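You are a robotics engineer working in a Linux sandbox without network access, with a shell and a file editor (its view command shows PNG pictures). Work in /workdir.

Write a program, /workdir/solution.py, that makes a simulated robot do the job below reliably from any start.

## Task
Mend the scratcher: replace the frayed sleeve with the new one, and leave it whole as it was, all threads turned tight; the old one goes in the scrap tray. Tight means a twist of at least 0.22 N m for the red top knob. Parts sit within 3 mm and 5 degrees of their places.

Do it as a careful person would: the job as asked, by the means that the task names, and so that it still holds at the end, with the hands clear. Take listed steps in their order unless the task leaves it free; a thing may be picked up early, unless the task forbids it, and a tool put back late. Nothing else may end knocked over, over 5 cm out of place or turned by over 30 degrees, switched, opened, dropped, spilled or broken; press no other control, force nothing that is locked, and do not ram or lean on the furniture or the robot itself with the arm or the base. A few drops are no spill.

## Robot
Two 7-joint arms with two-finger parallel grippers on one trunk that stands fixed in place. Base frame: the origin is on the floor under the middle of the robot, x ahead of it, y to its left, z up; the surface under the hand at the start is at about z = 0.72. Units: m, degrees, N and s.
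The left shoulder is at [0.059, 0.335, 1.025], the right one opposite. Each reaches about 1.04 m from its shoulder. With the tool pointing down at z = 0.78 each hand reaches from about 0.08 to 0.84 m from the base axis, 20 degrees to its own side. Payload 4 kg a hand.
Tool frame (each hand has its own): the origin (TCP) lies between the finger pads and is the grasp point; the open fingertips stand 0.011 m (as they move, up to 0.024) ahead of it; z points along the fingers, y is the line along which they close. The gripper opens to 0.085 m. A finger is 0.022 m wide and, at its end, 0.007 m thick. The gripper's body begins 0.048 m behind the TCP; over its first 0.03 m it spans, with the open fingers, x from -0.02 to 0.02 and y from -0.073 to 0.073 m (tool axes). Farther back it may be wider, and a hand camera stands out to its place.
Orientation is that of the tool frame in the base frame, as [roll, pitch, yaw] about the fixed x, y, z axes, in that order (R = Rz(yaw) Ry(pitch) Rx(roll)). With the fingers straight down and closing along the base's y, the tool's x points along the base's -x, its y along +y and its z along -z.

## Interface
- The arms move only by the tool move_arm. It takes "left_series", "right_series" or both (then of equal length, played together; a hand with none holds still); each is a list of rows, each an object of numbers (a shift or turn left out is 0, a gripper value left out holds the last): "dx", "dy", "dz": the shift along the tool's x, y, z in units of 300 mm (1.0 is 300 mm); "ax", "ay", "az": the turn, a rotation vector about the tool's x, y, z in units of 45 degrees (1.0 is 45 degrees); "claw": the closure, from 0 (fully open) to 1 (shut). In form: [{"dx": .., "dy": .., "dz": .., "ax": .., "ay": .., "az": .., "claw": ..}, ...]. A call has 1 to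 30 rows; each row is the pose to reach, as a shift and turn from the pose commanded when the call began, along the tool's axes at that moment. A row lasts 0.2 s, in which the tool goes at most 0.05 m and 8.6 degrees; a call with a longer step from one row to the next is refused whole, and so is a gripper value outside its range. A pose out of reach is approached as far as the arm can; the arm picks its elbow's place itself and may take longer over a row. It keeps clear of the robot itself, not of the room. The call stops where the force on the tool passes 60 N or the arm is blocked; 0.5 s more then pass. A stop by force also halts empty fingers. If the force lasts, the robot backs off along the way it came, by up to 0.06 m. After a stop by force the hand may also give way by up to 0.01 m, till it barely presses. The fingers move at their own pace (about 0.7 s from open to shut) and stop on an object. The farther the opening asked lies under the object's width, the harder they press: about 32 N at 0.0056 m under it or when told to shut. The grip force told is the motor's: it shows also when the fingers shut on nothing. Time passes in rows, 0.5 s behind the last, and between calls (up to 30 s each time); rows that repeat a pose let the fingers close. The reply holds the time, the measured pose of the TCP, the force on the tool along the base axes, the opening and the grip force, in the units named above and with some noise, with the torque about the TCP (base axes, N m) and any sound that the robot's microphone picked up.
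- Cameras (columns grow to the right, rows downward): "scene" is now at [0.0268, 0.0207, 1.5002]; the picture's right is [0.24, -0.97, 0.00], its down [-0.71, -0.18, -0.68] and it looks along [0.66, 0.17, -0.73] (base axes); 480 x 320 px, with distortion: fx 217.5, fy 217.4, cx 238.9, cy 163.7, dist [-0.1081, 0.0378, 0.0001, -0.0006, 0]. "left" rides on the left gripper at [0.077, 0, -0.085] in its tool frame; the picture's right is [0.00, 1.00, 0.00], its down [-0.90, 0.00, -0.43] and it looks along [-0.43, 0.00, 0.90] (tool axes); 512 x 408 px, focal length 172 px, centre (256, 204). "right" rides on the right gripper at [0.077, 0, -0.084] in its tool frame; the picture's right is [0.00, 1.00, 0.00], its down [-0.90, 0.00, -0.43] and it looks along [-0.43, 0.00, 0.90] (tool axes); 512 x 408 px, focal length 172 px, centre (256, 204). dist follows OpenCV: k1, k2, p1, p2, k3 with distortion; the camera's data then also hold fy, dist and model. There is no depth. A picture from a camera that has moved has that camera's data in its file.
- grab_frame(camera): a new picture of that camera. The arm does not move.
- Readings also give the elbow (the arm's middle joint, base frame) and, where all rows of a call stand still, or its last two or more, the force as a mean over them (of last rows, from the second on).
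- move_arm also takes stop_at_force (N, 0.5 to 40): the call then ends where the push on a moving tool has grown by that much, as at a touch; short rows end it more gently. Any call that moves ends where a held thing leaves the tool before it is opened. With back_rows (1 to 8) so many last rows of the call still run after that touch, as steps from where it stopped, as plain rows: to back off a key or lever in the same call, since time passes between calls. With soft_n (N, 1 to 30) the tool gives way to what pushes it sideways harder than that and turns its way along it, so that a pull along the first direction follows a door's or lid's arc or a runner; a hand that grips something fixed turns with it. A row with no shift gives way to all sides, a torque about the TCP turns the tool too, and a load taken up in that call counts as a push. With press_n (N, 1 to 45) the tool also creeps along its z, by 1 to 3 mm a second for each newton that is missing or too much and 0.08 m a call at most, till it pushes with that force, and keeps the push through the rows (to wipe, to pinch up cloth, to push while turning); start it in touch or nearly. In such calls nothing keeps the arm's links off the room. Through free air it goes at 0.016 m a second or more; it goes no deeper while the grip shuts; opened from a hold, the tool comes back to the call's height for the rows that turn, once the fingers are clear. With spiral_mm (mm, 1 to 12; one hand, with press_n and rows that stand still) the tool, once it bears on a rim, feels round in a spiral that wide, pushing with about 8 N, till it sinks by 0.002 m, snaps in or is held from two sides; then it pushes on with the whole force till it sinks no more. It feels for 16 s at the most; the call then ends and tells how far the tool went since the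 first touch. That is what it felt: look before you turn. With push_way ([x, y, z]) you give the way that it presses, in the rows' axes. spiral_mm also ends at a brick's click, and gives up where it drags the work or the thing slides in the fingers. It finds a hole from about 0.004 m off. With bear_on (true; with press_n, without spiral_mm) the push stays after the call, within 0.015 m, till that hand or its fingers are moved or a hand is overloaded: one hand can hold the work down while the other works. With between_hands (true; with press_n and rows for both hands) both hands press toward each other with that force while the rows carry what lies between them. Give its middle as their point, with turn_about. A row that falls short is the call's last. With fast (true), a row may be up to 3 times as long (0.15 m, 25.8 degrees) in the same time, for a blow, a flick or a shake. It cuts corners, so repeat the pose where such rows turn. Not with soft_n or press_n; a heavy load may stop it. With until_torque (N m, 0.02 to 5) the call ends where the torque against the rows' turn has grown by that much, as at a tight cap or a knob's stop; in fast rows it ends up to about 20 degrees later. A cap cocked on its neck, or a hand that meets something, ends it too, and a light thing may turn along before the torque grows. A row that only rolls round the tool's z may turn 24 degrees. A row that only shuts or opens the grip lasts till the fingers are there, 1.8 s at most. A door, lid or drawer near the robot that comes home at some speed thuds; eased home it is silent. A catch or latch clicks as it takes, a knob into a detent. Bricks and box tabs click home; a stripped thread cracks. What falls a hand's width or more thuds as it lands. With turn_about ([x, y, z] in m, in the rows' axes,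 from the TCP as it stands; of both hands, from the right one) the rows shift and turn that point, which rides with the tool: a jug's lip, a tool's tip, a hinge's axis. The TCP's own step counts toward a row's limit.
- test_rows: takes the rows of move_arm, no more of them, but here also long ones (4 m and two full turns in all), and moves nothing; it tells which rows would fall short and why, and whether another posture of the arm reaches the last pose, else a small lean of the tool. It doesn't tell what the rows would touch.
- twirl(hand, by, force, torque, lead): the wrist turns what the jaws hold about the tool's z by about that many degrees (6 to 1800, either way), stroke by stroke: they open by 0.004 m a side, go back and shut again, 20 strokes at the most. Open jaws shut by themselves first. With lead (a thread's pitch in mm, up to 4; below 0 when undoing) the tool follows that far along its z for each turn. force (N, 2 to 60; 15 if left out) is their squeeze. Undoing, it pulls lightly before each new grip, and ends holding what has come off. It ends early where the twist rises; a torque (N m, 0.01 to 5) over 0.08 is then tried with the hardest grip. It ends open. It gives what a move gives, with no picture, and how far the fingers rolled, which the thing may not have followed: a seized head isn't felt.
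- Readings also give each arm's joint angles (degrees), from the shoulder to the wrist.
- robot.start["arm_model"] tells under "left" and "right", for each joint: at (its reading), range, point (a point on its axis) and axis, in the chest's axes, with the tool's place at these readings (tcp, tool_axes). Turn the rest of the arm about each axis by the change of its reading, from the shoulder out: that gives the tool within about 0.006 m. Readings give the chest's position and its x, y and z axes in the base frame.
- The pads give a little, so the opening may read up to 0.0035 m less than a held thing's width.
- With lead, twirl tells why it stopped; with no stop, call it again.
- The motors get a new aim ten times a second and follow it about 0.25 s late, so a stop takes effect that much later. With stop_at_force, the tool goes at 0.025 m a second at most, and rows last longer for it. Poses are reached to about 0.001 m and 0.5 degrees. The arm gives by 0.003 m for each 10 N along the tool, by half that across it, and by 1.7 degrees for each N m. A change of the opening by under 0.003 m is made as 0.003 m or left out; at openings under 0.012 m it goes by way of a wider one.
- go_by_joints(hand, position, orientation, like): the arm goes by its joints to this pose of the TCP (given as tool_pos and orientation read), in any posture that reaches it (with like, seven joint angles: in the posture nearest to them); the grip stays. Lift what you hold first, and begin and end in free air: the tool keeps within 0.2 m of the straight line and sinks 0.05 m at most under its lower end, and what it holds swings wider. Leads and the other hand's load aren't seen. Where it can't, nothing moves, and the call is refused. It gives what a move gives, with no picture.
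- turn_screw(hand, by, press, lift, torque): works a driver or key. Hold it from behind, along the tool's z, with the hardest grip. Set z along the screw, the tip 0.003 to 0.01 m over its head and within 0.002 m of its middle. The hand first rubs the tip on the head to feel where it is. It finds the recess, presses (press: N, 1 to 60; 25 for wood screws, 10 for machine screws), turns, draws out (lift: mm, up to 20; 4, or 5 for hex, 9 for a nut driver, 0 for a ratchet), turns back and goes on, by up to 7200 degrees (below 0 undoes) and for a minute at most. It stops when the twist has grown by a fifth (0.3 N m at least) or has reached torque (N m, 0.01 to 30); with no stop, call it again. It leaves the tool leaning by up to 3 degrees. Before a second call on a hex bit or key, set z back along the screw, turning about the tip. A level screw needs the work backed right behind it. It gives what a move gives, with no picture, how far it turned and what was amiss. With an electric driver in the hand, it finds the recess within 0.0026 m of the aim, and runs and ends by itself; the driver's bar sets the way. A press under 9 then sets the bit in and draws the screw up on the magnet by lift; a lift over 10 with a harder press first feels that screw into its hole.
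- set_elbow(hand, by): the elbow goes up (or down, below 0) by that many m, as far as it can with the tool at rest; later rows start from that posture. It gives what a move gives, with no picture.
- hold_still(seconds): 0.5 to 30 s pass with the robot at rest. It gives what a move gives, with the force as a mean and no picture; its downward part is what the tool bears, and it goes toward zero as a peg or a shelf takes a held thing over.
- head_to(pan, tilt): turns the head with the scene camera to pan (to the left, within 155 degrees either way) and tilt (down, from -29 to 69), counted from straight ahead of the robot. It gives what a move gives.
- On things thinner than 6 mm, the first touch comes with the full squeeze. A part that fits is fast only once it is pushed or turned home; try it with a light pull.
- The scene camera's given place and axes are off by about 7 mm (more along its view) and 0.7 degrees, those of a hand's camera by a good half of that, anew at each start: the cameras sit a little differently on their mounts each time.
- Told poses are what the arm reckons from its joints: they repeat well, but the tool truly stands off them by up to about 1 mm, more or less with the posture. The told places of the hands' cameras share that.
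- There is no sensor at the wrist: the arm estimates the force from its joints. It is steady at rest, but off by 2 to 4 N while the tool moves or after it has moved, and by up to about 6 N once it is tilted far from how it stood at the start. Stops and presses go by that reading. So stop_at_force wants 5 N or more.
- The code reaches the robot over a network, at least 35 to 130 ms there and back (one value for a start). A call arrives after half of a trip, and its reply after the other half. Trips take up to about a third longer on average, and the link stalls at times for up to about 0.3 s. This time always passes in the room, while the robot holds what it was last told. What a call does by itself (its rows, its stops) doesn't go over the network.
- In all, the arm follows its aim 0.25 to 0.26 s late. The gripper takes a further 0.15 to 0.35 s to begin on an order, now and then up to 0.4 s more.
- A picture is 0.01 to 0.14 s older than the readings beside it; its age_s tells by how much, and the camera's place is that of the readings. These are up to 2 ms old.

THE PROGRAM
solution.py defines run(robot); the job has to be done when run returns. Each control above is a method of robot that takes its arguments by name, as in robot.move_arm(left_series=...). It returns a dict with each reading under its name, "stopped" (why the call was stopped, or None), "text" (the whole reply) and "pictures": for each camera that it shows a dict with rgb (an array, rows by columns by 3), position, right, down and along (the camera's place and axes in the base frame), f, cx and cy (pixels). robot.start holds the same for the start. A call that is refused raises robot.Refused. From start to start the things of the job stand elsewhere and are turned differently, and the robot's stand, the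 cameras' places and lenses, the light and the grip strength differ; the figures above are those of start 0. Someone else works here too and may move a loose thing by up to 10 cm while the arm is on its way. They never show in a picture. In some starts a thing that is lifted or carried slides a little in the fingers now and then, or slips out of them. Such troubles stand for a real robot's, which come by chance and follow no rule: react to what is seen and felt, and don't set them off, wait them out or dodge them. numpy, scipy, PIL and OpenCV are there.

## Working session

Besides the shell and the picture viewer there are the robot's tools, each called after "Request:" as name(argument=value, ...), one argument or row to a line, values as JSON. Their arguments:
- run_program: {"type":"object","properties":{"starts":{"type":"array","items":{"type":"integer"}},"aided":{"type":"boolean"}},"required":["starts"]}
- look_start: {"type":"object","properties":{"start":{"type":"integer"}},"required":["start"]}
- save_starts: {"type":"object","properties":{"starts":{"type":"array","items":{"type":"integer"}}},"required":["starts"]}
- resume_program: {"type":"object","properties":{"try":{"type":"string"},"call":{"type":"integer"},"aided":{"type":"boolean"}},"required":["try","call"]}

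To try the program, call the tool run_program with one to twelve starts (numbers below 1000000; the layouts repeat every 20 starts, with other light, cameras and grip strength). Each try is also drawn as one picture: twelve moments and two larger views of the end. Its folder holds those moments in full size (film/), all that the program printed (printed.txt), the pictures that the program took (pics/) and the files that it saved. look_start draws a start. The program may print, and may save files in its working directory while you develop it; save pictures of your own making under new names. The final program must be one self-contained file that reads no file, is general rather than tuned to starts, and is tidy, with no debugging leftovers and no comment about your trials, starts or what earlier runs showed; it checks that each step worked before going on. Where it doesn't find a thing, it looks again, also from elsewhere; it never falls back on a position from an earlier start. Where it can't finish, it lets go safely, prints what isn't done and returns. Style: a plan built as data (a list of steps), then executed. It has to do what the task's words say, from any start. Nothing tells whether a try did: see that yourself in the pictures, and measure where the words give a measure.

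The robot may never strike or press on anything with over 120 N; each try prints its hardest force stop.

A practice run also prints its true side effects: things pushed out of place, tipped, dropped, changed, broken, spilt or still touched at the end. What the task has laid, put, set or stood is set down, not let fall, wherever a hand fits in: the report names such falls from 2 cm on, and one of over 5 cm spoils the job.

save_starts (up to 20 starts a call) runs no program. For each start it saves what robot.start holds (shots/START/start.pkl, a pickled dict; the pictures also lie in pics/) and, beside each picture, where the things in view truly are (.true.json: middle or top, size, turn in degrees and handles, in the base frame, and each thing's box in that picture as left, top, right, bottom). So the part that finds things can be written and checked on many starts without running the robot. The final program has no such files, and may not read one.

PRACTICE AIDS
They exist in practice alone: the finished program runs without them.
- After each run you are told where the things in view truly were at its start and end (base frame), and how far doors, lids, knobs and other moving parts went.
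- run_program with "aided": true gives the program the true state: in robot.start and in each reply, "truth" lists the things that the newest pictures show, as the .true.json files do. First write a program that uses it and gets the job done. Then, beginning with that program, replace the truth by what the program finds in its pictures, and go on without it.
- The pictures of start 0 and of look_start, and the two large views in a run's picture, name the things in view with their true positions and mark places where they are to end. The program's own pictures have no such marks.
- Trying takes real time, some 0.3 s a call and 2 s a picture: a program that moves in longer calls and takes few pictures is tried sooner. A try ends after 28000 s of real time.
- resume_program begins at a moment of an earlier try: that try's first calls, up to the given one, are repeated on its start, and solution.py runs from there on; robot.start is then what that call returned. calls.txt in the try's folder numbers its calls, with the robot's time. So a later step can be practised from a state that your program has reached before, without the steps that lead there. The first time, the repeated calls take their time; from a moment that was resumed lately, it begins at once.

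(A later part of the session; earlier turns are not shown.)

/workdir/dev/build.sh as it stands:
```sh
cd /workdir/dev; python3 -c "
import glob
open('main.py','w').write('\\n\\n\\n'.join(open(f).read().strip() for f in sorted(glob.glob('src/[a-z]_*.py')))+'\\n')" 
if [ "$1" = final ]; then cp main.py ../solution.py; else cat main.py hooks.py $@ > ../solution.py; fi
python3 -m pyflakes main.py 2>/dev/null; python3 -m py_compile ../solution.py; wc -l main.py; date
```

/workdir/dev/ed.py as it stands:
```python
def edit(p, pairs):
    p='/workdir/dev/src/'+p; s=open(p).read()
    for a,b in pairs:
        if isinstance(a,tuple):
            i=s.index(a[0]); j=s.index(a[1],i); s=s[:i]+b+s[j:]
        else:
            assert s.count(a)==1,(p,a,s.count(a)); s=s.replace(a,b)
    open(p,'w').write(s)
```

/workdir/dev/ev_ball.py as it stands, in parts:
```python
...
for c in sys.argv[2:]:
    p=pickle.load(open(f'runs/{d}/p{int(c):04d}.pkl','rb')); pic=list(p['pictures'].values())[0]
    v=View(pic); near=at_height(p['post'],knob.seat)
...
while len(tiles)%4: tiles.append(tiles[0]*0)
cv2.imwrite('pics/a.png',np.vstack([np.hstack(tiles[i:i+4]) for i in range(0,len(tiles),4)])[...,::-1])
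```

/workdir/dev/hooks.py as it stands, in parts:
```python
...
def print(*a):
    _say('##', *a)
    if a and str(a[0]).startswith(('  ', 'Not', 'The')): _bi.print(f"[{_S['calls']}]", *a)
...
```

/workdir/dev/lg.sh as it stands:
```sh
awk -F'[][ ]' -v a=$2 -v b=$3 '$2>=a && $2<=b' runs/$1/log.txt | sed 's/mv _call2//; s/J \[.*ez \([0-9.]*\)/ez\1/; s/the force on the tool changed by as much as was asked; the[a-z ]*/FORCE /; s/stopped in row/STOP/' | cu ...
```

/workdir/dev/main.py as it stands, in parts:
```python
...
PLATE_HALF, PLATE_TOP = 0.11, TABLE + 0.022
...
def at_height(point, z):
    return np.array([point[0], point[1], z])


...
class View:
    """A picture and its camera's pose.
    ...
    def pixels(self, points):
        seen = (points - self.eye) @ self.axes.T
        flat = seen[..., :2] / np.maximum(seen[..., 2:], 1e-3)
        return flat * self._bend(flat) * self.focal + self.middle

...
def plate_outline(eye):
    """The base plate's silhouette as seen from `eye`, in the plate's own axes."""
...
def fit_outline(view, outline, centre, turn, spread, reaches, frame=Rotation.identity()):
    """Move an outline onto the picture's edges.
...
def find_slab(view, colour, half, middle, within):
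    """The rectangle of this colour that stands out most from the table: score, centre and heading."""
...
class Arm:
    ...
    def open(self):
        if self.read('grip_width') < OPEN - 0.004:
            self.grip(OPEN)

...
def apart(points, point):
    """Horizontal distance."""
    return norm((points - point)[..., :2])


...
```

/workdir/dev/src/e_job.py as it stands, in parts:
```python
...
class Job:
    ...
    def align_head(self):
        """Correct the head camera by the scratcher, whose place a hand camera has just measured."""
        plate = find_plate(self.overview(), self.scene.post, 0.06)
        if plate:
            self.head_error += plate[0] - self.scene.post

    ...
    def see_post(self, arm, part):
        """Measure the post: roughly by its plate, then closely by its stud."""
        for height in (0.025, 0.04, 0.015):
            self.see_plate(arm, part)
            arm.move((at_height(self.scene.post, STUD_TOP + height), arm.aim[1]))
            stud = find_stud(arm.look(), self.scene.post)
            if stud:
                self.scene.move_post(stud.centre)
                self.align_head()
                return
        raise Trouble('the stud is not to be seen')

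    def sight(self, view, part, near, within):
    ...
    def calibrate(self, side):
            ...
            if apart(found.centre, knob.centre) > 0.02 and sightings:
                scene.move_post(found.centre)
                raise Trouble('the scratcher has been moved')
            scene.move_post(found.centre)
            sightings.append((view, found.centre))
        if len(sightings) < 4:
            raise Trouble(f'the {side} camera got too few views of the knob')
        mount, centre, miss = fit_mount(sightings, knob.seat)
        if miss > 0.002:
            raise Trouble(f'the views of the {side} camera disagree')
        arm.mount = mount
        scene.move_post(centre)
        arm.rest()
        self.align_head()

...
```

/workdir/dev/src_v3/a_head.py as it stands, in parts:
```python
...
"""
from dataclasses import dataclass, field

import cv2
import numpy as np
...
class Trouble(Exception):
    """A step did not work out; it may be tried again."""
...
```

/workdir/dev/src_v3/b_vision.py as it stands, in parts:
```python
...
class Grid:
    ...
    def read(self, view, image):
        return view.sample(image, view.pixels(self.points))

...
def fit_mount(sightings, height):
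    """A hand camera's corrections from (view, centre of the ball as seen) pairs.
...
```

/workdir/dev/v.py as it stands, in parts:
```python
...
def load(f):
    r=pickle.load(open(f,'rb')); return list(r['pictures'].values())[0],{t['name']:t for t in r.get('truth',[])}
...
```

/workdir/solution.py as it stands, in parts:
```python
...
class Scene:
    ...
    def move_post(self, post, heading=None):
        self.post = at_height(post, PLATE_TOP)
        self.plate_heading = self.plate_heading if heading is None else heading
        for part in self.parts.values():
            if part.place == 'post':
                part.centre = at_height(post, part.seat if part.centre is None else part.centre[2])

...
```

```bash
cd /workdir; python3 - <<'E'
exec(open('dev/ed.py').read())
edit('e_job.py',[('''        if miss > 0.002:
            raise Trouble(f'the views of''','''        if miss > 0.0013 and len(sightings) > 4:  # an edge just behind the ball can spoil one view
            fits = [fit_mount(rest, knob.seat) for rest in combinations(sightings, len(sightings) - 1)]
            mount, centre, miss = min(fits, key=lambda fit: fit[2])
        if miss > 0.002:
            raise Trouble(f'the views of''')])
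edit('a_head.py',[('from dataclasses import dataclass, field\n','from dataclasses import dataclass, field\nfrom itertools import combinations\n')])
E
sh dev/build.sh; sed -n '/^def find_slab/,/^def red_outlines/p;/^def find_standing/,/^def fit_mount/p' dev/src/b_vision.py
L="runs/03[678]_*/log.txt runs/04[23]_*/log.txt"
echo stud; grep -h "see stud" $L | awk '{print $NF}' | sort -n | head -12 | tr '\n' ' '; echo; grep -h "see stud" $L | wc -l
echo NONE; grep -h "see .*NONE" $L | awk '{print $4,$5,$6}' | sort | uniq -c
echo load; grep -h "see load" $L | awk '{print $5,$6,$7}' | sort | uniq -c
echo troubles; grep -h "##  " $L | cut -d'#' -f3 | sort | uniq -c | sort -rn
```

```text
1801 main.py
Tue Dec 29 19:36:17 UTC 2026
def find_slab(view, colour, half, middle, within):
    """The rectangle of this colour that stands out most from the table: score, centre and heading."""
    margin = 1.42 * max(half) + 0.025
    grid = Grid(middle, within + margin, 0.005)
    clear = grid.read(view, view.clear)
    contrast = grid.read(view, view.colour(colour)) * clear + 0.5 * (1 - clear)
    cells = Grid(np.zeros(3), margin, grid.cell).offsets
    matches = []
    for heading in np.arange(0, 90, 5.0) if half[0] == half[1] else np.arange(0, 180, 10.0):
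        outside = np.maximum(abs(cells @ level(heading)) - half[0], abs(cells @ level(heading + 90)) - half[1])
        inner, outer = (outside < 0) & (outside > -0.02), (outside > 0) & (outside < 0.02)
        score = correlate(contrast, inner / inner.sum() - outer / outer.sum())
        matches.append((*grid.best(score, within), heading))
    return max(matches, key=lambda match: match[0])


def find_plate(view, near, within):
    """The centre of the base plate's top, where the post stands, and the plate's heading."""
    score, centre, heading = find_slab(view, 'slate', (PLATE_HALF, PLATE_HALF),
                                       at_height(near, PLATE_TOP - 0.008), within)
    centre, turn, share = fit_outline(view, plate_outline, at_height(centre, PLATE_TOP),
                                      Rotation.from_euler('z', heading, degrees=True),
                                      (0.02, 0.02, 0, 0, 0, 8), (8, 5, 3, 2))
    return (centre, heading_of(turn.apply([1.0, 0, 0]))) if score > 0.3 and share > 0.33 else None


def find_tray(view, near, within):
    """The centre of the scrap tray's floor, and the tray's heading."""
    score, centre, heading = find_slab(view, 'green', TRAY_HALF, at_height(near, (TABLE + TRAY_RIM) / 2), within)
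    return (at_height(centre, TRAY_FLOOR), heading) if score > 0.35 else None


def red_outlines(view):
def find_standing(view, part, near, within, allowed=anywhere):
    """A sleeve or collar that stands upright at the height of `near`, by the rings of its top."""
    distance = norm(view.eye - near - UP * part.above)
    grid = Grid(near + UP * part.above, within + 0.04, np.clip(distance / 180, 0.001, 0.0022))
    directions = edge_directions(view, grid)
    cells = Grid(np.zeros(3), 0.035, grid.cell).offsets
    radius, radial = norm(cells), np.exp(2j * np.arctan2(cells[..., 1], cells[..., 0]))
    bands = [np.exp(-((radius - size) / (0.8 * grid.cell)) ** 2) for size in (part.radius, BORE)]
    kernel = radial * sum(band / band.sum() for band in bands) / 2
    rings = correlate(directions.real, kernel.real) + correlate(directions.imag, kernel.imag)
    face = (radius > BORE + 0.003) & (radius < part.radius - 0.003)
    colour = correlate(grid.read(view, view.colour('blue' if part.colour == 'blue' else 'wood')), face / face.sum())
    score, top = grid.best(rings * np.minimum(1, 2 * colour), within, allowed)
    centre, _, share = fit_part(view, part, top - UP * part.above, UP, (0.004, 0.004, 0.0003, 0, 0, 0), (3, 2, 2))
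    least = 0.11 if part.place == 'post' and not part.is_thin else 0.2  # the post hides much of a sleeve's top
    return Sighting(centre, UP, score * share) if score * share > least else None


def fit_leaning(view, part, flat):
    """A thin part that was seen as if it lay flat: does it, or does something prop it up?"""
    shifts, matches = Grid(np.zeros(3), 0.006, 0.001).offsets.reshape(-1, 3), []
    ground, ray = flat[2] - part.below, flat + UP * part.above - view.eye
    for axis in [UP, *(unit(UP + slope * downhill) for slope in (0.45, 0.65, 1) for downhill in level(CIRCLE[::3]))]:
        top = view.eye + ray * (ground + part.depth(axis) + part.above * axis[2] - view.eye[2]) / ray[2]
        centre, turn = top - axis * part.above, turn_between(UP, axis)
        points, tangents = map(turn.apply, part_outline(part, turn.inv().apply(view.eye - centre)))
        match = view.strength(centre + points, tangents, shifts)
        matches.append(Sighting(centre + shifts[match.argmax()], axis, match.max()))
    return best_of(matches)


def find_held(view, part, centre, axis, tool):
    """A sleeve or collar between the pads, where it can only slide and pivot."""
    shifts = tool.apply(Grid(np.zeros(3), 0.016, 0.0008).offsets.reshape(-1, 3)[:, [0, 2, 1]])
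    matches = []
    for pivot in np.arange(-24, 25, 2.0):
        turn = Rotation.from_rotvec(tool.apply([0, pivot, 0]), degrees=True) * turn_between(UP, axis)
        points, tangents = map(turn.apply, part_outline(part, turn.inv().apply(view.eye - centre)))
        strength = view.strength(centre + points, tangents, shifts) - 3 * norm(shifts) - 0.002 * abs(pivot)
        matches.append((strength.max(), centre + shifts[strength.argmax()], turn.apply(UP)))
    _, centre, axis = max(matches, key=lambda match: match[0])
    found = Sighting(*fit_part(view, part, centre, axis, (0.002, 0.001, 0.002, 0.5, 2, 0.5), (1.5, 1.5), tool))
    return found if found.score > 0.5 else None


def find_stud(view, near):
    """The middle of the post's upper end."""
    near, shifts = at_height(near, POST_TOP), Grid(np.zeros(3), 0.009, 0.0005).offsets.reshape(-1, 3)
    points, tangents = post_outline(view.eye - near)
    centre = near + shifts[view.strength(near + points, tangents, shifts).argmax()]
    centre, _, share = fit_outline(view, post_outline, centre, Rotation.identity(), (0.001, 0.001, 0, 0, 0, 0), (1.5,))
    return Sighting(centre, UP, share) if share > 0.5 else None


def fit_lying(view, part, rope, near):
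    """The pose of a lying sleeve whose middle is within about 0.02 m of a place."""
    shifts, matches = Grid(np.zeros(3), 0.022, 0.002).offsets.reshape(-1, 3), []
    for axis in level(np.arange(0, 180, 6.0)):
        turn = turn_between(UP, axis)
        points, tangents = map(turn.apply, part_outline(part, turn.inv().apply(view.eye - near)))
        inner, edge, outer = (view.sample(rope, view.pixels(near + scale * points + shifts[:, None])).mean(axis=1)
                              for scale in (0.5, 0.85, 1.3))
        filled = np.maximum(np.minimum(inner, edge) - outer / 2, 0)
        match = view.strength(near + points, tangents, shifts) * np.sqrt(filled)
        matches.append(Sighting(near + shifts[match.argmax()], axis, match.max()))
    best = best_of(matches)
    centre, axis, share = fit_part(view, part, best.centre, best.axis, (0.002, 0.002, 0.001, 1, 1, 3), (2, 1.5))
    return Sighting(centre, axis, best.score) if best.score > 0.3 and share > 0.35 else None


def find_lying(view, part, near, within, allowed=anywhere):
    """A sleeve that lies on its side with its axis at about the height of `near`."""
    rope, grid = view.rope(part.colour), Grid(near, within + 0.03, 0.004)
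    disc = norm(Grid(np.zeros(3), 0.024, grid.cell).offsets) < 0.025
    patches, found = correlate(grid.read(view, rope), disc / disc.sum()), []
    for _ in range(3):
        score, centre = grid.best(patches, within, allowed)
        if score > 0.35:
            found.append(fit_lying(view, part, rope, centre))
            patches[norm(grid.points - centre) < 0.05] = 0
    return best_of(found)


def fit_mount(sightings, height):
stud
0.58 0.58 0.60 0.63 0.63 0.65 0.65 0.65 0.66 0.66 0.66 0.66 
213
NONE
      1 find_ball red knob
      2 find_lying blue sleeve
      2 find_lying frayed sleeve
    180 find_lying new sleeve
     57 find_standing blue sleeve
      8 find_standing frayed sleeve
    142 find_standing new sleeve
     52 find_standing wooden collar
     15 plate hand NONE
      1 plate head NONE
load
    204 blue sleeve True
    101 frayed sleeve True
      1 new sleeve False
    102 new sleeve True
    182 red knob True
    200 wooden collar True
troubles
      8    the frayed sleeve slipped out of the left hand
      7    the views of the right camera disagree
      5    the red knob slipped out of the right hand
      5    the new sleeve slipped out of the right hand
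      2    the wooden collar slipped out of the right hand
      2    the blue sleeve slipped out of the right hand
      1    the new sleeve has shifted in the fingers
      1    the hand cannot turn the knob
      1    the blue sleeve slipped out of the left hand
```

```bash
cd /workdir; L="runs/03[678]_*/log.txt runs/04[23]_*/log.txt"; grep "see plate.*NONE" $L | cut -c6-90; cat > dev/ev_pl3.py <<'E'
import sys,pickle,glob
sys.path.insert(0,'dev')
from main import *
from multiprocessing import Pool
def do(d):
    L=[]
    for f in sorted(glob.glob(d+'/p0*.pkl')):
        p=pickle.load(open(f,'rb')); cam=list(p['pictures'])[0]
        if p['post'] is None or not ('see_plate' in p['who'] or cam=='scene'): continue
        v=View(p['pictures'][cam],p['mount'])
        score, centre, heading = find_slab(v, 'slate', (PLATE_HALF, PLATE_HALF), at_height(p['post'], PLATE_TOP - 0.008), 0.12)
        centre, turn, share = fit_outline(v, plate_outline, at_height(centre, PLATE_TOP), Rotation.from_euler('z', heading, degrees=True),(0.02, 0.02, 0, 0, 0, 8), (8, 5, 3, 2))
        L.append((d[5:],int(f[-8:-4]),cam,score,share,apart(centre,p['post'])))
    return L
if __name__=='__main__':
    R=sum(Pool(4).map(do,sorted(glob.glob('runs/03[678]_*')+glob.glob('runs/043_*'))),[])
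    for head in (0,1):
        S=[r for r in R if (r[2]=='scene')==head]
        print('head' if head else 'hand',len(S),'score pct',np.round(np.percentile([r[3] for r in S],[0,1,5,50]),2),'share pct',np.round(np.percentile([r[4] for r in S],[0,1,5,50]),2))
        for r in sorted(S,key=lambda r:min(r[3]-.3,r[4]-.33))[:16]: print('  ',r[0],r[1],r[2],f'{r[3]:.2f} {r[4]:.2f} {r[5]*1e3:.0f}')
E
python3 dev/ev_pl3.py
```

```text
036_start107/log.txt:[113 255s]  see plate hand NONE
036_start113/log.txt:[114 253s]  see plate hand NONE
036_start113/log.txt:[218 464s]  see plate hand NONE
036_start114/log.txt:[116 261s]  see plate hand NONE
037_start120/log.txt:[106 239s]  see plate hand NONE
037_start126/log.txt:[115 251s]  see plate hand NONE
037_start127/log.txt:[113 257s]  see plate hand NONE
037_start129/log.txt:[107 244s]  see plate hand NONE
037_start130/log.txt:[109 253s]  see plate hand NONE
038_start134/log.txt:[125 274s]  see plate hand NONE
038_start137/log.txt:[295 613s]  see plate head NONE
038_start139/log.txt:[140 312s]  see plate hand NONE
038_start140/log.txt:[117 261s]  see plate hand NONE
038_start143/log.txt:[113 259s]  see plate hand NONE
042_start139/log.txt:[159 317s]  see plate hand NONE
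043_start199/log.txt:[178 361s]  see plate hand NONE
hand 327 score pct [0.37 0.39 0.45 0.63] share pct [0.33 0.4  0.48 0.64]
   036_start113 218 right 0.69 0.33 2
   037_start126 224 right 0.55 0.33 2
   036_start113 221 right 0.69 0.35 3
   036_start113 194 right 0.77 0.40 5
   036_start118 167 right 0.76 0.40 5
   037_start127 225 left 0.37 0.79 1
   036_start117 218 right 0.38 0.68 0
   036_start107 221 left 0.38 0.79 1
   037_start130 217 left 0.38 0.74 1
   038_start135 189 right 0.69 0.42 3
   038_start137 230 right 0.39 0.55 1
   037_start124 218 right 0.39 0.62 3
   038_start140 175 right 0.70 0.42 3
   038_start142 221 right 0.40 0.66 1
   036_start113 243 right 0.62 0.43 3
   036_start103 226 right 0.41 0.52 2
head 662 score pct [0.23 0.67 0.69 0.78] share pct [0.34 0.44 0.52 0.76]
   038_start137 295 scene 0.23 0.34 52
   038_start142 247 scene 0.74 0.36 20
   038_start142 171 scene 0.81 0.39 17
   038_start142 147 scene 0.83 0.40 22
   038_start141 228 scene 0.80 0.41 17
   038_start142 139 scene 0.83 0.41 21
   038_start141 196 scene 0.78 0.42 17
   038_start141 34 scene 0.79 0.46 18
   038_start141 147 scene 0.82 0.46 17
   038_start141 160 scene 0.84 0.46 19
   038_start141 172 scene 0.81 0.46 17
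   037_start120 132 scene 0.81 0.49 24
   037_start120 159 scene 0.83 0.49 23
   038_start137 148 scene 0.84 0.49 6
   038_start137 156 scene 0.84 0.49 6
   038_start141 185 scene 0.83 0.49 17
```

```bash
cd /workdir; python3 - <<'E'
exec(open('dev/ed.py').read())
edit('e_job.py',[('''        """Measure the post: roughly by its plate, then closely by its stud."""''','''        """Measure the post by its plate, which is near enough to feel for it, then closely by its stud."""'''),
('''                self.scene.move_post(stud.centre)
                self.align_head()
                return
        raise Trouble('the stud is not to be seen')
''','''                self.scene.move_post(stud.centre)
                break
        self.align_head()
''')])
E
sed -n '/def see_post/,/def sight/p' dev/src/e_job.py
cat > dev/exp_nostud.py <<'E'

def find_stud(view, near):
    return None
E
sh dev/build.sh exp_nostud.py; tail -5 solution.py
```

```text
    def see_post(self, arm, part):
        """Measure the post by its plate, which is near enough to feel for it, then closely by its stud."""
        for height in (0.025, 0.04, 0.015):
            self.see_plate(arm, part)
            arm.move((at_height(self.scene.post, STUD_TOP + height), arm.aim[1]))
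            stud = find_stud(arm.look(), self.scene.post)
            if stud:
                self.scene.move_post(stud.centre)
                break
        self.align_head()

    def sight(self, view, part, near, within):
1800 main.py
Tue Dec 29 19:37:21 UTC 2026
    return w
Scene.ways_to_right = _wr2

def find_stud(view, near):
    return None
```

Request:
run_program(
  starts=[152,113,126,139],
  aided=true,
)

```text
start 152: the program ran to its end; ended at 698 s after 399 calls; force stops 0; side effects: none; picture: runs/044_start152/film.png
truly, at the start (base frame, m): scratcher base middle [0.355, -0.129, 0.822], turned -88.0 degrees; new sleeve middle [0.457, -0.381, 0.759], turned 128.0 degrees; wooden collar middle [0.355, -0.129, 0.827], turned -88.0 degrees; blue sleeve middle [0.355, -0.129, 0.873], turned -88.0 degrees; red top knob middle [0.355, -0.129, 0.932], turned -88.0 degrees; frayed sleeve middle [0.355, -0.129, 0.781], turned -88.0 degrees; claw scrap top [0.49, 0.31, 0.724], turned -90.0 degrees; leaflet middle [0.719, 0.232, 0.853], turned -78.0 degrees; scrap tray middle [0.49, 0.31, 0.737], turned -90.0 degrees
truly, at the end (base frame, m): scratcher base middle [0.354, -0.13, 0.822], turned -89.0 degrees; new sleeve middle [0.354, -0.13, 0.781], turned 176.0 degrees; wooden collar middle [0.353, -0.131, 0.827], turned -80.0 degrees; blue sleeve middle [0.354, -0.13, 0.873], turned -46.0 degrees; red top knob middle [0.354, -0.13, 0.932], turned -96.0 degrees; frayed sleeve middle [0.49, 0.305, 0.763], turned -58.0 degrees; claw scrap top [0.49, 0.31, 0.724], turned -90.0 degrees; scrap tray middle [0.49, 0.31, 0.737], turned -90.0 degrees; leaflet middle [0.719, 0.232, 0.853], turned -78.0 degrees
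[399] The scratcher is mended.

start 113: the program ran to its end; ended at 820 s after 451 calls; force stops 0; side effects: none; picture: runs/044_start113/film.png
truly, at the start (base frame, m): scratcher base middle [0.419, -0.061, 0.822], turned -87.0 degrees; new sleeve middle [0.46, -0.343, 0.759], turned -13.0 degrees; wooden collar middle [0.419, -0.061, 0.827], turned -87.0 degrees; blue sleeve middle [0.419, -0.061, 0.873], turned -87.0 degrees; red top knob middle [0.419, -0.061, 0.932], turned -87.0 degrees; frayed sleeve middle [0.419, -0.061, 0.781], turned -87.0 degrees; claw scrap top [0.49, 0.36, 0.724], turned -90.0 degrees
truly, at the end (base frame, m): scratcher base middle [0.42, -0.063, 0.822], turned -88.0 degrees; new sleeve middle [0.42, -0.064, 0.781], turned 11.0 degrees; wooden collar middle [0.421, -0.063, 0.827], turned -96.0 degrees; blue sleeve middle [0.42, -0.062, 0.873], turned -166.0 degrees; red top knob middle [0.42, -0.063, 0.932], turned -70.0 degrees; frayed sleeve middle [0.49, 0.359, 0.763], turned -53.0 degrees; claw scrap top [0.49, 0.36, 0.724], turned -90.0 degrees; scrap tray middle [0.49, 0.36, 0.737], turned -90.0 degrees; leaflet middle [0.702, 0.294, 0.853], turned -83.0 degrees
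[128]   the wooden collar slipped out of the right hand
[267]   the blue sleeve slipped out of the right hand
[280]   the blue sleeve slipped out of the right hand
[346]   the scratcher is not to be seen
[451] The scratcher is mended.

start 126: the program ran to its end; ended at 749 s after 426 calls; force stops 0; side effects: none; picture: runs/044_start126/film.png
truly, at the start (base frame, m): scratcher base middle [0.555, -0.111, 0.822], turned -101.0 degrees; new sleeve middle [0.757, 0.017, 0.759], turned 32.0 degrees; wooden collar middle [0.555, -0.111, 0.827], turned -101.0 degrees; blue sleeve middle [0.555, -0.111, 0.873], turned -101.0 degrees; red top knob middle [0.555, -0.111, 0.932], turned -101.0 degrees; frayed sleeve middle [0.555, -0.111, 0.781], turned -101.0 degrees; claw scrap top [0.69, 0.41, 0.724], turned -90.0 degrees
truly, at the end (base frame, m): scratcher base middle [0.555, -0.112, 0.822], turned -101.0 degrees; new sleeve middle [0.555, -0.111, 0.781], turned 9.0 degrees; wooden collar middle [0.555, -0.112, 0.827], turned -101.0 degrees; blue sleeve middle [0.555, -0.111, 0.873], turned -82.0 degrees; red top knob middle [0.555, -0.112, 0.932], turned -89.0 degrees; frayed sleeve middle [0.7, 0.416, 0.763], turned -52.0 degrees; claw scrap top [0.69, 0.41, 0.724], turned -90.0 degrees; scrap tray middle [0.69, 0.41, 0.737], turned -90.0 degrees
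[307]   the hand cannot turn the knob
[325]   the hand cannot turn the knob
[391]   the hand cannot turn the knob
[426] The scratcher is mended.

start 139: the program ran to its end; ended at 794 s after 434 calls; force stops 0; side effects: none; picture: runs/044_start139/film.png
truly, at the start (base frame, m): scratcher base middle [0.682, -0.061, 0.822], turned -13.0 degrees; new sleeve middle [0.755, -0.272, 0.759], turned 109.0 degrees; wooden collar middle [0.682, -0.061, 0.827], turned -13.0 degrees; blue sleeve middle [0.682, -0.061, 0.873], turned -13.0 degrees; red top knob middle [0.682, -0.061, 0.932], turned -13.0 degrees; frayed sleeve middle [0.682, -0.061, 0.781], turned -13.0 degrees; claw scrap top [0.64, 0.36, 0.724], turned -90.0 degrees
truly, at the end (base frame, m): scratcher base middle [0.678, -0.056, 0.822], turned -13.0 degrees; new sleeve middle [0.678, -0.057, 0.781], turned 128.0 degrees; wooden collar middle [0.678, -0.057, 0.827], turned -12.0 degrees; blue sleeve middle [0.677, -0.057, 0.873], turned -13.0 degrees; red top knob middle [0.678, -0.056, 0.932], turned 46.0 degrees; frayed sleeve middle [0.642, 0.37, 0.763], turned 18.0 degrees; claw scrap top [0.64, 0.36, 0.724], turned -90.0 degrees; scrap tray middle [0.64, 0.36, 0.737], turned -90.0 degrees
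[434] The scratcher is mended.
```

```bash
cd /workdir; sh dev/lg.sh 044_start113 330 362 150; echo; sh dev/lg.sh 044_start126 278 426 175 | grep -v "see plate\|grip r 1.*w 0.06\|mv pinch"
```

```text
[330 603s]  mv bring_over_post r 1 [0.4179, -0.0581, 0.9861] F [2.7, 0.5, -2.3] Tz 0.31 w 0.0557 24.6 ez1.32   load err (-0.0 1.1 -1.7) tilt 180 est 0
[331 603s]  see plate head (3.0 6.3) 
[332 605s]  mv lower r 22 [0.4183, -0.0587, 0.9638] F [1.6, -0.2, -0.7] Tz 0.24 w 0.0557 24.2 ez1.31 STOP 7 (right hand): FORCE (-0.6 0.4 -1.0) tilt 1
[333 615s]  mv feel_down r 3 [0.4209, -0.0628, 0.8875] F [1.3, 0.2, 4.9] Tz 0.11 w 0.0557 24.7 ez1.24  the right tool went since the first touch: [0.0
[334 615s]  see load blue sleeve True change (0.9 -0.6 -0.3) err (0.8 1.1 -1.5) lean 1.0 true 180
[335 618s]  mv grip r 1 [0.421, -0.0629, 0.8875] F [1.2, 0.6, -1.5] Tz 0.18 w 0.0851 0.1 ez1.24  
[336 620s]  mv let_go r 4 [0.4359, -0.13, 0.8994] F [1.7, 0.2, -1.9] Tz 0.2 w 0.0851 0.0 ez1.25  
[337 620s]  mv travel r 2 [0.4402, -0.1551, 0.9727] F [1.3, -0.6, -2.5] Tz 0.16 w 0.0851 0.0 ez1.31  
[338 620s]  see plate hand NONE
[339 620s]  see plate head (3.0 6.3) 
[340 622s]  mv travel r 1 [0.4401, -0.155, 0.9726] F [1.7, -0.3, -2.7] Tz 0.26 w 0.0851 0.1 ez1.31  
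[341 622s]  see plate hand (2.0 -3.5) 
[342 624s]  mv travel r 6 [0.4525, -0.2083, 0.9725] F [2.1, 0.0, -1.4] Tz 0.18 w 0.0851 0.0 ez1.3  
[343 624s]  see plate hand (-2.7 5.7) 
[344 626s]  mv travel r 7 [0.4328, -0.1187, 0.9729] F [1.1, -0.2, -3.1] Tz 0.13 w 0.0851 0.1 ez1.31  
[345 626s]  see plate hand NONE
[346 626s]  see plate head (3.0 6.5) 
[346 626s] ##   the scratcher is not to be seen
[347 626s]  see plate head (3.0 6.5) 
[347 626s] ## screw the knob on tight
[348 631s]  mv travel r 18 [0.4966, -0.3787, 0.8197] F [1.0, 1.0, -1.2] Tz 0.03 w 0.0851 0.0 ez1.35  
[350 634s]  mv travel r 16 [0.635, -0.3463, 0.8203] F [1.3, 0.0, -0.3] Tz 0.12 w 0.0851 0.1 ez1.3  
[352 639s]  mv travel r 17 [0.4377, -0.2499, 0.8199] F [1.3, 0.8, -1.3] Tz 0.14 w 0.0851 0.0 ez1.37  
[354 642s]  mv travel r 16 [0.5647, -0.2405, 0.82] F [1.2, -0.1, -1.1] Tz 0.09 w 0.0851 0.1 ez1.34  
[355 642s]  see knob_pose red knob (0.4 0.4 -1.1) -0.06 lean 53/0 h -130
[356 647s]  mv travel r 16 [0.4181, -0.0576, 0.9732] F [-0.2, -0.2, 0.0] Tz 0.09 w 0.0851 0.1 ez1.4  
[357 647s]  see plate hand (0.1 -0.7) 
[358 648s]  mv see_post r 1 [0.421, -0.064, 0.9492] F [-0.3, -1.1, -0.5] Tz 0.1 w 0.0851 0.0 ez1.4  
[360 648s]  mv travel r 1 [0.4213, -0.0641, 0.9746] F [-0.7, -1.1, -1.2] Tz -0.02 w 0.0851 0.1 ez1.4  
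[361 648s]  see plate hand (0.4 -0.9) 
[362 649s]  mv see_post r 1 [0.4212, -0.064, 0.964] F [-0.1, 0.1, 0.0] Tz 0.04 w 0.0851 0.0 ez1.4  

[278 512s]  mv travel r 1 [0.5528, -0.1103, 0.974] F [-0.5, 0.6, -0.2] Tz 0.08 w 0.0851 0.0 ez1.37  
[280 513s]  mv see_post r 1 [0.5526, -0.1111, 0.9387] F [-0.2, 0.7, -0.7] Tz 0.0 w 0.0851 0.1 ez1.36  
[283 516s]  mv travel r 11 [0.6206, -0.3299, 0.9737] F [-0.5, 0.4, 0.1] Tz 0.02 w 0.0851 0.1 ez1.36  
[284 516s]  see find_ball red knob (-1.1 0.1 -4.5) 1.00 lean 0/0 h 0
[285 522s]  mv reach_round r 12 [0.62, -0.3292, 0.8549] F [-0.5, 1.5, 0.1] Tz 0.04 w 0.0851 0.1 ez1.33  
[286 522s]  see find_ball red knob (-0.8 -0.1 -2.4) 0.97 lean 0/0 h 0
[287 525s]  mv reach_round r 7 [0.62, -0.3296, 0.7845] F [-0.2, 0.0, -0.3] Tz 0.07 w 0.0851 0.0 ez1.3  
[288 525s]  see find_ball red knob (0.1 0.6 -0.7) 1.00 lean 0/0 h 0
[289 527s]  mv reach_round r 5 [0.6205, -0.3292, 0.7425] F [-1.3, 0.8, -0.9] Tz -0.19 w 0.0851 0.0 ez1.27  
[290 527s]  see find_ball red knob (0.1 0.8 -0.7) 1.00 lean 0/0 h 0
[291 529s]  mv grip r 1 [0.6205, -0.3291, 0.7429] F [-1.3, 0.7, -0.9] Tz -0.2 w 0.0474 21.4 ez1.27  
[292 533s]  mv carry r 19 [0.5522, -0.1099, 0.9583] F [-0.4, 0.2, -0.5] Tz 0.03 w 0.0474 21.2 ez1.37   load err (0.2 0.9 -0.1) tilt 0 est 0.2
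[293 533s]  see find_ball red knob (0.2 0.8 -0.7) 0.98 lean 0/0 h 0
[293 533s]  see load red knob True change (0.2 0.2 -0.2) err (0.3 1.1 -0.3) lean 0.2 true 0
[294 534s]  mv bring_over_post r 1 [0.5523, -0.11, 0.9548] F [-0.1, 0.4, -1.0] Tz -0.19 w 0.0474 21.7 ez1.37   load err (0.4 1.0 0.2) tilt 0 est 0.1
[296 536s]  mv revolve r 3 [0.553, -0.1103, 0.9554] F [0.7, 1.3, -0.6] Tz -0.07 w 0.0474 20.8 ez1.35   load err (0.1 0.8 -0.2) tilt 0 est 0.3
[297 536s]  mv seat_knob r 1 [0.5523, -0.1101, 0.9547] F [1.1, 1.0, -0.6] Tz -0.09 w 0.0474 21.4 ez1.35   load err (-0.6 1.0 0.1) tilt 0 est 0.2
[298 538s]  mv lower r 7 [0.5541, -0.1103, 0.9423] F [2.1, 1.1, 0.6] Tz 0.06 w 0.0474 20.8 ez1.35 STOP 5 (right hand): FORCE (-0.8 1.8 -0.3) tilt 0 est 0.4
[299 538s]  see find_ball red knob (0.6 0.9 -0.5) 0.93 lean 0/0 h 0
[299 538s]  see load red knob True change (0.9 -0.4 0.7) err (0.1 1.4 0.4) lean 0.4 true 0
[300 539s]  mv grip r 1 [0.5541, -0.1104, 0.9423] F [4.2, 1.6, 0.3] Tz 0.07 w 0.0474 21.5 ez1.35  
[301 546s]  mv revolve r 12 [0.5548, -0.1115, 0.9407] F [2.6, 0.5, 3.3] Tz 0.05 w 0.0467 20.5 ez1.36  
[303 553s]  mv revolve r 14 [0.5526, -0.1105, 0.9384] F [0.7, 0.5, -1.0] Tz 0.06 w 0.0646 0.0 ez1.27  
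[304 553s]  see find_ball red knob (0.7 0.9 -0.3) 1.00 lean 0/0 h 0
[306 560s]  mv grip r 1 [0.5537, -0.1113, 0.9402] F [-0.9, -1.6, 0.1] Tz 0.01 w 0.0474 4.2 ez1.27  
[307 565s]  mv revolve r 14 [0.5556, -0.1108, 0.9399] F [0.9, 0.6, -0.7] Tz 0.01 w 0.0461 2.5 ez1.28 STOP 14 (right hand): the held thing left the tool; the commanded pose is 
[307 565s] ##   the hand cannot turn the knob
[308 567s]  mv grip r 1 [0.5556, -0.1109, 0.9399] F [0.1, 1.7, -0.5] Tz 0.05 w 0.0848 0.0 ez1.28  
[309 569s]  mv recover r 4 [0.5556, -0.111, 0.9741] F [-1.1, 0.6, -2.0] Tz 0.08 w 0.0848 0.1 ez1.29  
[311 573s]  mv travel r 20 [0.5552, -0.1103, 0.9818] F [0.7, -0.1, -1.3] Tz 0.04 w 0.0848 0.0 ez1.35  
[312 575s]  mv travel r 7 [0.5556, -0.1103, 0.9845] F [-0.2, 1.0, -1.0] Tz 0.0 w 0.0848 0.0 ez1.37  
[313 575s]  see find_ball red knob (-0.0 1.2 -0.5) 1.00 lean 0/0 h 0
[314 578s]  mv reach_round r 5 [0.5551, -0.1108, 0.9397] F [0.4, 1.1, -0.6] Tz -0.02 w 0.0848 0.0 ez1.36  
[315 578s]  see find_ball red knob (-0.0 1.1 -0.3) 1.00 lean 0/0 h 0
[317 581s]  mv revolve r 5 [0.5548, -0.1113, 0.9397] F [-0.6, 0.5, -0.5] Tz 0.03 w 0.064 0.2 ez1.3  
[318 581s]  see find_ball red knob (0.6 1.2 -0.6) 1.00 lean 0/0 h 0
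[319 587s]  mv grip r 1 [0.5547, -0.1113, 0.9399] F [0.0, -1.7, 0.0] Tz -0.01 w 0.0477 5.0 ez1.3  
[320 592s]  mv revolve r 14 [0.5554, -0.1111, 0.9392] F [1.2, -1.1, -1.1] Tz 0.07 w 0.0477 4.9 ez1.26  
[322 598s]  mv revolve r 14 [0.5548, -0.1115, 0.9391] F [-0.2, 1.1, -1.2] Tz 0.03 w 0.064 0.1 ez1.26  
[323 598s]  see find_ball red knob (0.5 0.9 -0.5) 1.00 lean 0/0 h 0
[324 604s]  mv grip r 1 [0.5549, -0.1113, 0.9388] F [-0.2, -0.7, -1.2] Tz 0.07 w 0.0467 3.4 ez1.26  
[325 605s]  mv revolve r 14 [0.5539, -0.1106, 0.9371] F [-2.3, -1.1, -1.8] Tz -0.01 w 0.0461 1.5 ez1.33 STOP 2 (right hand): the held thing left the tool; the commanded pose i
[325 605s] ##   the hand cannot turn the knob
[326 606s]  mv grip r 1 [0.5539, -0.1106, 0.9372] F [-0.1, -0.2, -1.8] Tz -0.02 w 0.0851 0.1 ez1.33  
[327 608s]  mv recover r 4 [0.5535, -0.1102, 0.9743] F [0.0, -0.4, -2.0] Tz 0.0 w 0.0851 0.1 ez1.34  
[329 610s]  mv travel r 9 [0.5553, -0.1108, 0.9812] F [0.1, 1.9, -0.4] Tz -0.04 w 0.0851 0.0 ez1.36  
[330 610s]  see find_ball red knob (0.1 1.1 -0.4) 1.00 lean 0/0 h 0
[331 613s]  mv reach_round r 5 [0.5551, -0.1109, 0.9387] F [-0.5, -0.2, -0.1] Tz 0.16 w 0.0851 0.0 ez1.35  
[332 613s]  see find_ball red knob (0.1 1.0 -0.3) 1.00 lean 0/0 h 0
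[334 616s]  mv revolve r 5 [0.555, -0.1107, 0.9392] F [-0.8, 1.8, -0.6] Tz -0.2 w 0.064 0.0 ez1.25  
[335 616s]  see find_ball red knob (0.9 0.7 -0.8) 1.00 lean 0/0 h 0
[336 618s]  mv grip r 1 [0.5552, -0.1116, 0.939] F [-0.1, -0.2, -0.7] Tz 0.11 w 0.0474 3.7 ez1.25  
[337 623s]  mv revolve r 14 [0.5555, -0.1108, 0.9384] F [0.2, -0.3, -0.7] Tz 0.03 w 0.0464 2.8 ez1.28  
[339 629s]  mv revolve r 14 [0.5552, -0.1112, 0.9376] F [-1.0, 0.3, -0.5] Tz 0.09 w 0.064 0.1 ez1.26  
[340 629s]  see find_ball red knob (0.4 1.1 -0.7) 1.00 lean 0/0 h 0
[341 635s]  mv grip r 1 [0.5558, -0.1111, 0.9383] F [-0.4, -2.4, 0.0] Tz -0.04 w 0.0477 6.2 ez1.26  
[342 640s]  mv revolve r 14 [0.555, -0.1113, 0.9362] F [-0.9, -0.5, -1.1] Tz 0.04 w 0.0477 20.8 ez1.27  
[344 646s]  mv revolve r 14 [0.5555, -0.1112, 0.9376] F [-0.4, 0.8, -0.4] Tz -0.04 w 0.0643 0.2 ez1.27  
[345 646s]  see find_ball red knob (0.2 1.0 -1.0) 1.00 lean 0/0 h 0
[346 652s]  mv grip r 1 [0.5553, -0.1113, 0.9372] F [0.7, -1.3, -0.1] Tz 0.01 w 0.0474 4.6 ez1.28  
[347 657s]  mv revolve r 14 [0.555, -0.1112, 0.9364] F [0.3, -1.6, 1.6] Tz 0.01 w 0.0461 3.7 ez1.26  
[349 662s]  mv revolve r 11 [0.5557, -0.1115, 0.9356] F [0.1, 2.2, -0.2] Tz 0.04 w 0.064 0.0 ez1.29  
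[350 662s]  see find_ball red knob (0.4 -0.2 -1.2) 1.00 lean 0/0 h 0
[351 668s]  mv grip r 1 [0.555, -0.1113, 0.9358] F [-2.7, -0.1, -0.7] Tz 0.05 w 0.0477 3.9 ez1.29  
[352 672s]  mv revolve r 11 [0.5557, -0.1104, 0.9359] F [-0.4, -1.6, 1.0] Tz -0.05 w 0.0464 2.5 ez1.28  
[360 678s]  see find_ball red knob (0.5 -0.1 -0.2) 0.97 lean 0/0 h 0
[387 700s]  twist False -0.04 -0.07 0.01 0.05 0.02 0.05 0.07 0.06 0.10 0.12 0.08 0.05 0.04 -0.09 0.22 0.03 0.12 0.19 0.10 0.16 0.07 -0.02 0.13 0.17 0.17 0.04 0.22 0.00 -0.06 -
[388 703s]  mv revolve r 7 [0.5555, -0.1107, 0.9347] F [-0.6, 0.3, 0.0] Tz 0.01 w 0.064 0.1 ez1.29  
[389 703s]  see find_ball red knob (0.3 0.2 -0.7) 0.98 lean 0/0 h 0
[390 709s]  mv grip r 1 [0.5555, -0.1108, 0.9345] F [-0.5, -1.1, -0.1] Tz 0.07 w 0.0467 2.8 ez1.29  
[391 710s]  mv revolve r 7 [0.5551, -0.1116, 0.9339] F [-0.5, -1.1, -2.1] Tz 0.03 w 0.0464 2.5 ez1.36 STOP 3 (right hand): the held thing left the tool; the commanded pose is 
[391 710s] ##   the hand cannot turn the knob
[392 711s]  mv grip r 1 [0.555, -0.1115, 0.9339] F [0.3, 0.2, -1.5] Tz 0.1 w 0.0851 0.0 ez1.36  
[393 713s]  mv recover r 5 [0.5547, -0.1119, 0.9739] F [0.6, 0.7, -1.2] Tz 0.16 w 0.0851 0.0 ez1.37  
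[395 717s]  mv travel r 14 [0.5553, -0.1113, 0.977] F [-0.6, 0.6, 0.2] Tz -0.06 w 0.0851 0.1 ez1.35  
[396 717s]  see find_ball red knob (-0.0 1.0 -0.7) 1.00 lean 0/0 h 0
[397 719s]  mv reach_round r 5 [0.5554, -0.1108, 0.9345] F [0.2, 1.3, 0.2] Tz 0.03 w 0.0851 0.0 ez1.34  
[398 719s]  see find_ball red knob (-0.2 1.0 -0.6) 1.00 lean 0/0 h 0
[405 724s]  see find_ball red knob (-0.1 1.0 -1.0) 0.98 lean 0/0 h 0
[420 737s]  twist True 0.13 0.02 0.07 0.07 0.05 0.02 0.14 0.11 0.30 0.40 0.47 0.52 0.55 0.47 0.06 -0.11 0.01 -0.03 0.12 0.15
[421 738s]  mv revolve r 2 [0.5553, -0.1108, 0.9346] F [-1.9, 0.2, -0.9] Tz 0.04 w 0.0643 0.2 ez1.29  
[422 739s]  mv grip r 1 [0.5554, -0.1104, 0.9344] F [-0.8, 0.4, -0.2] Tz -0.05 w 0.0851 0.1 ez1.29  
[423 740s]  mv screw_on r 2 [0.5554, -0.111, 0.9768] F [-0.1, 0.6, 0.0] Tz -0.06 w 0.0851 0.0 ez1.31  
[424 740s]  see find_ball red knob (-0.1 1.0 -0.6) 1.00 lean 0/0 h 0
[424 740s] ## take the hands away
[425 743s]  mv travel r 12 [0.4487, -0.4198, 1.08] F [-1.5, 2.1, 1.1] Tz -0.21 w 0.0851 0.0 ez1.36  
[426 749s] ## The scratcher is mended.
```

```bash
cd /workdir; python3 - <<'E'
import re,glob,numpy as np
for d in sorted(glob.glob('runs/03[678]_*')+glob.glob('runs/04[234]_*')):
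    t=open(d+'/log.txt').read(); a=t.split('## screw the knob')[-1]
    hard=[float(x) for x in re.findall(r'mv grip . 1 .* w 0\.04\d* ([\d.]+)',t.split('## take off the blue')[0])]
    g=re.findall(r'\[\d+ (\d+)s\]  mv grip . 1 .* w 0\.04\d* ([\d.]+) .*\n.*mv revolve . \d+ .* w [\d.]+ ([\d.]+) (.*)',a)
    print(d[5:],f'hard {np.median(hard):.0f} |',' '.join(f"{float(x):.0f}>{float(y):.0f}{'!' if 'held' in z else ''}" for _,x,y,z in g[1:]))
E
cat > dev/ev_pl4.py <<'E'
import sys,pickle
sys.path.insert(0,'dev')
from main import *
tiles=[]
for a in sys.argv[1:]:
    d,c=a.split(':')
    p=pickle.load(open(f'runs/{d}/p{int(c):04d}.pkl','rb')); pic=list(p['pictures'].values())[0]
    v=View(pic,p['mount'])
    score, c0, heading = find_slab(v, 'slate', (PLATE_HALF, PLATE_HALF), at_height(p['post'], PLATE_TOP - 0.008), 0.12)
    centre, turn, share = fit_outline(v, plate_outline, at_height(c0, PLATE_TOP), Rotation.from_euler('z', heading, degrees=True),(0.02, 0.02, 0, 0, 0, 8), (8, 5, 3, 2))
    im=cv2.resize(pic['rgb'],None,fx=1.5,fy=1.5,interpolation=cv2.INTER_CUBIC)
    pts,tan=plate_outline(turn.inv().apply(v.eye-centre))
    for q in v.pixels(centre+turn.apply(pts)): cv2.circle(im,tuple(int(x*1.5+.25) for x in q),1,(0,255,0),-1)
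    cv2.putText(im,f'{a} {score:.2f} {share:.2f}',(5,15),0,.5,(255,255,255)); tiles.append(im)
while len(tiles)%2: tiles.append(tiles[0]*0)
cv2.imwrite('pics/a.png',np.vstack([np.hstack(tiles[i:i+2]) for i in range(0,len(tiles),2)])[...,::-1])
E
python3 dev/ev_pl4.py 044_start113:338 044_start113:341 044_start113:343 044_start113:345; sed -n '/^def plate_outline/,/^def cylinder_outline/p' dev/src/b_vision.py
```

```text
036_start101 hard 33 | 19>18 18>18 18>18 18>18 18>17 18>20 18>19
036_start103 hard 43 | 21>17 17>16 17>17 17>21 17>17 17>19 16>18
036_start107 hard 27 | 18>15 18>18 18>18 18>17 18>18 18>18 17>16
036_start111 hard 20 | 18>18 18>19 18>18 18>19 18>18 18>20 18>19 18>19
036_start112 hard 39 | 18>18 18>18 18>18 18>18 18>17 18>18 19>17
036_start113 hard 22 | 18>17 19>18 18>18 19>18 19>18 18>20 18>16
036_start114 hard 36 | 18>17 18>17 17>18 18>18 16>18 18>16 18>16
036_start115 hard 22 | 18>18 17>17 18>18 18>17 18>17 18>17 18>20
036_start116 hard 23 | 17>17 17>17 17>17 17>18 18>17 18>17 17>18
036_start117 hard 42 | 21>20 16>20 21>21 17>16 17>18 16>20 21>16
036_start118 hard 28 | 17>17 17>21 20>21 18>18 21>21 18>18 18>19
036_start119 hard 23 | 17>18 17>17 17>19 17>18 18>18 17>19 17>19 17>18 17>18 19>18 17>19 17>18 17>18 17>18 16>19
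037_start120 hard 30 | 18>18 18>18 18>18 18>18 18>18 18>18 18>16
037_start121 hard 41 | 20>17 20>20 20>20 20>20 20>19 20>20 20>18
037_start122 hard 39 | 17>18 18>18 18>18 18>18 17>18 19>21 18>18
037_start123 hard 31 | 18>17 17>18 17>18 17>18 18>17 18>17 17>18
037_start124 hard 33 | 18>18 19>18 19>18 18>19 19>18 19>19 18>19
037_start125 hard 23 | 18>18 19>18 18>17 18>18 18>19 17>19 18>18
037_start126 hard 22 | 3>3 4>5 5>4 5>5 5>4 4>5 6>5
037_start127 hard 27 | 17>16 16>16 16>15 16>16 17>16 17>18 16>14
037_start128 hard 39 | 18>18 18>17 17>17 18>18 17>17 18>22 18>17
037_start129 hard 23 | 17>18 18>18 18>18 17>18 19>18 18>18 17>18
037_start130 hard 28 | 18>17 18>18 18>18 18>18 19>19 18>19 18>16 19>16
037_start131 hard 39 | 18>18 18>18 18>18 17>18 18>18 17>18 18>19
038_start132 hard 24 | 18>18 18>15 18>18 18>18 18>18 19>16 19>17
038_start133 hard 33 | 18>18 18>18 18>20 19>19 19>18 18>21 19>20
038_start134 hard 32 | 18>17 18>18 17>19 18>17 18>18 18>18 18>20
038_start135 hard 36 | 18>17 18>18 18>17 18>17 18>18 18>18 18>18
038_start136 hard 36 | 18>18 18>17 17>18 17>18 18>18 17>19 18>19
038_start137 hard 23 | 18>19 19>19 18>18 19>18 19>18 19>21 18>4! 19>16
038_start138 hard 35 | 17>20 17>18 17>17 17>17 17>20 18>18 21>19
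038_start139 hard 33 | 17>17 17>21 18>21 17>21 16>21 21>20 17>20 17>21 17>21 17>21 17>21 17>20 21>20 17>16 21>18
038_start140 hard 31 | 17>18 18>18 18>17 17>20 18>18 17>16 17>20
038_start141 hard 32 | 16>16 17>16 16>16 21>21 17>17 21>22 16>21
038_start142 hard 35 | 21>21 21>21 17>16 17>17 16>17 21>21 17>19
038_start143 hard 22 | 18>17 17>18 18>18 17>17 18>18 18>15 18>20
042_start112 hard 39 | 18>19 18>18 18>19 18>18 18>19 17>21 18>18
042_start119 hard 23 | 18>18 18>18 17>17 17>17 16>17 17>17 17>17 18>17 17>17 18>17 17>17 18>17 17>17 18>18 18>18 19>18
042_start124 hard 33 | 18>18 19>19 18>18 18>18 18>18 18>18 18>19
042_start127 hard 26 | 16>16 16>16 16>15 16>16 16>15 15>16 16>16
042_start132 hard 24 | 19>17 18>18 18>16 18>18 18>16 18>19 18>19
042_start139 hard 32 | 17>17 17>17 17>17 17>20 17>21 17>22 17>21 17>21 17>21 17>21 17>21 21>21 17>21 17>20 17>20 21>20
043_start119 hard 23 | 18>17 18>17 17>19 17>17 17>17 17>17 17>17 18>19 19>18 18>17 18>17 18>17 17>19 18>19 17>19 18>17
043_start132 hard 24 | 19>18 18>18 18>17 19>18 19>18 18>22 18>21
043_start139 hard 35 | 17>17 17>21 17>21 17>21 17>21 17>21 17>21 17>21 17>21 18>22 17>21 17>20 17>21 17>20 17>16
043_start152 hard 24 | 18>18 18>18 18>18 18>18 18>15 18>16 18>15
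043_start159 hard 25 | 17>17 17>17 18>18 17>18 17>18 17>17 18>18 17>18 17>18 17>16 18>17 18>18 17>17 17>18 18>15
043_start172 hard 19 | 19>17 18>18 19>18 18>18 18>18 18>19 19>17
043_start179 hard 41 | 20>20 20>20 20>20 20>19 20>20 20>19 20>20 20>20 19>19 20>20 20>19 20>19 20>19 20>19 20>20
043_start199 hard 20 | 4>4 4>5 4>3 4>4 2>4 4>4 4>4 4>4 4>4 3>4 2>4 3>4 3>4 4>17 4>17
044_start113 hard 22 | 18>18 19>18 19>19 19>18 19>18 18>21 18>17
044_start126 hard 22 | 4>2! 5>5 3>2! 4>3 6>21 5>4 4>2 3>2!
044_start139 hard 32 | 17>21 17>21 17>21 17>21 17>21 17>20 17>21 17>21 17>20 18>20 17>21 17>21 17>21 17>18 17>17
044_start152 hard 25 | 18>17 18>17 18>17 18>18 17>16 18>20 18>15 18>16
def plate_outline(eye):
    """The base plate's silhouette as seen from `eye`, in the plate's own axes."""
    pieces = []
    for side in (0, 90, 180, 270):
        facing = eye @ level(side) > PLATE_HALF
        middle = level(side) * (PLATE_HALF - 0.0005) + UP * (TABLE - PLATE_TOP + 0.001 if facing else -0.0005)
        half = level(side + 90) * (PLATE_HALF - 0.012)
        pieces.append(segment(middle - half, middle + half, 40))
    return joined(pieces)


def cylinder_outline(radius, bottom, top, eye):
```

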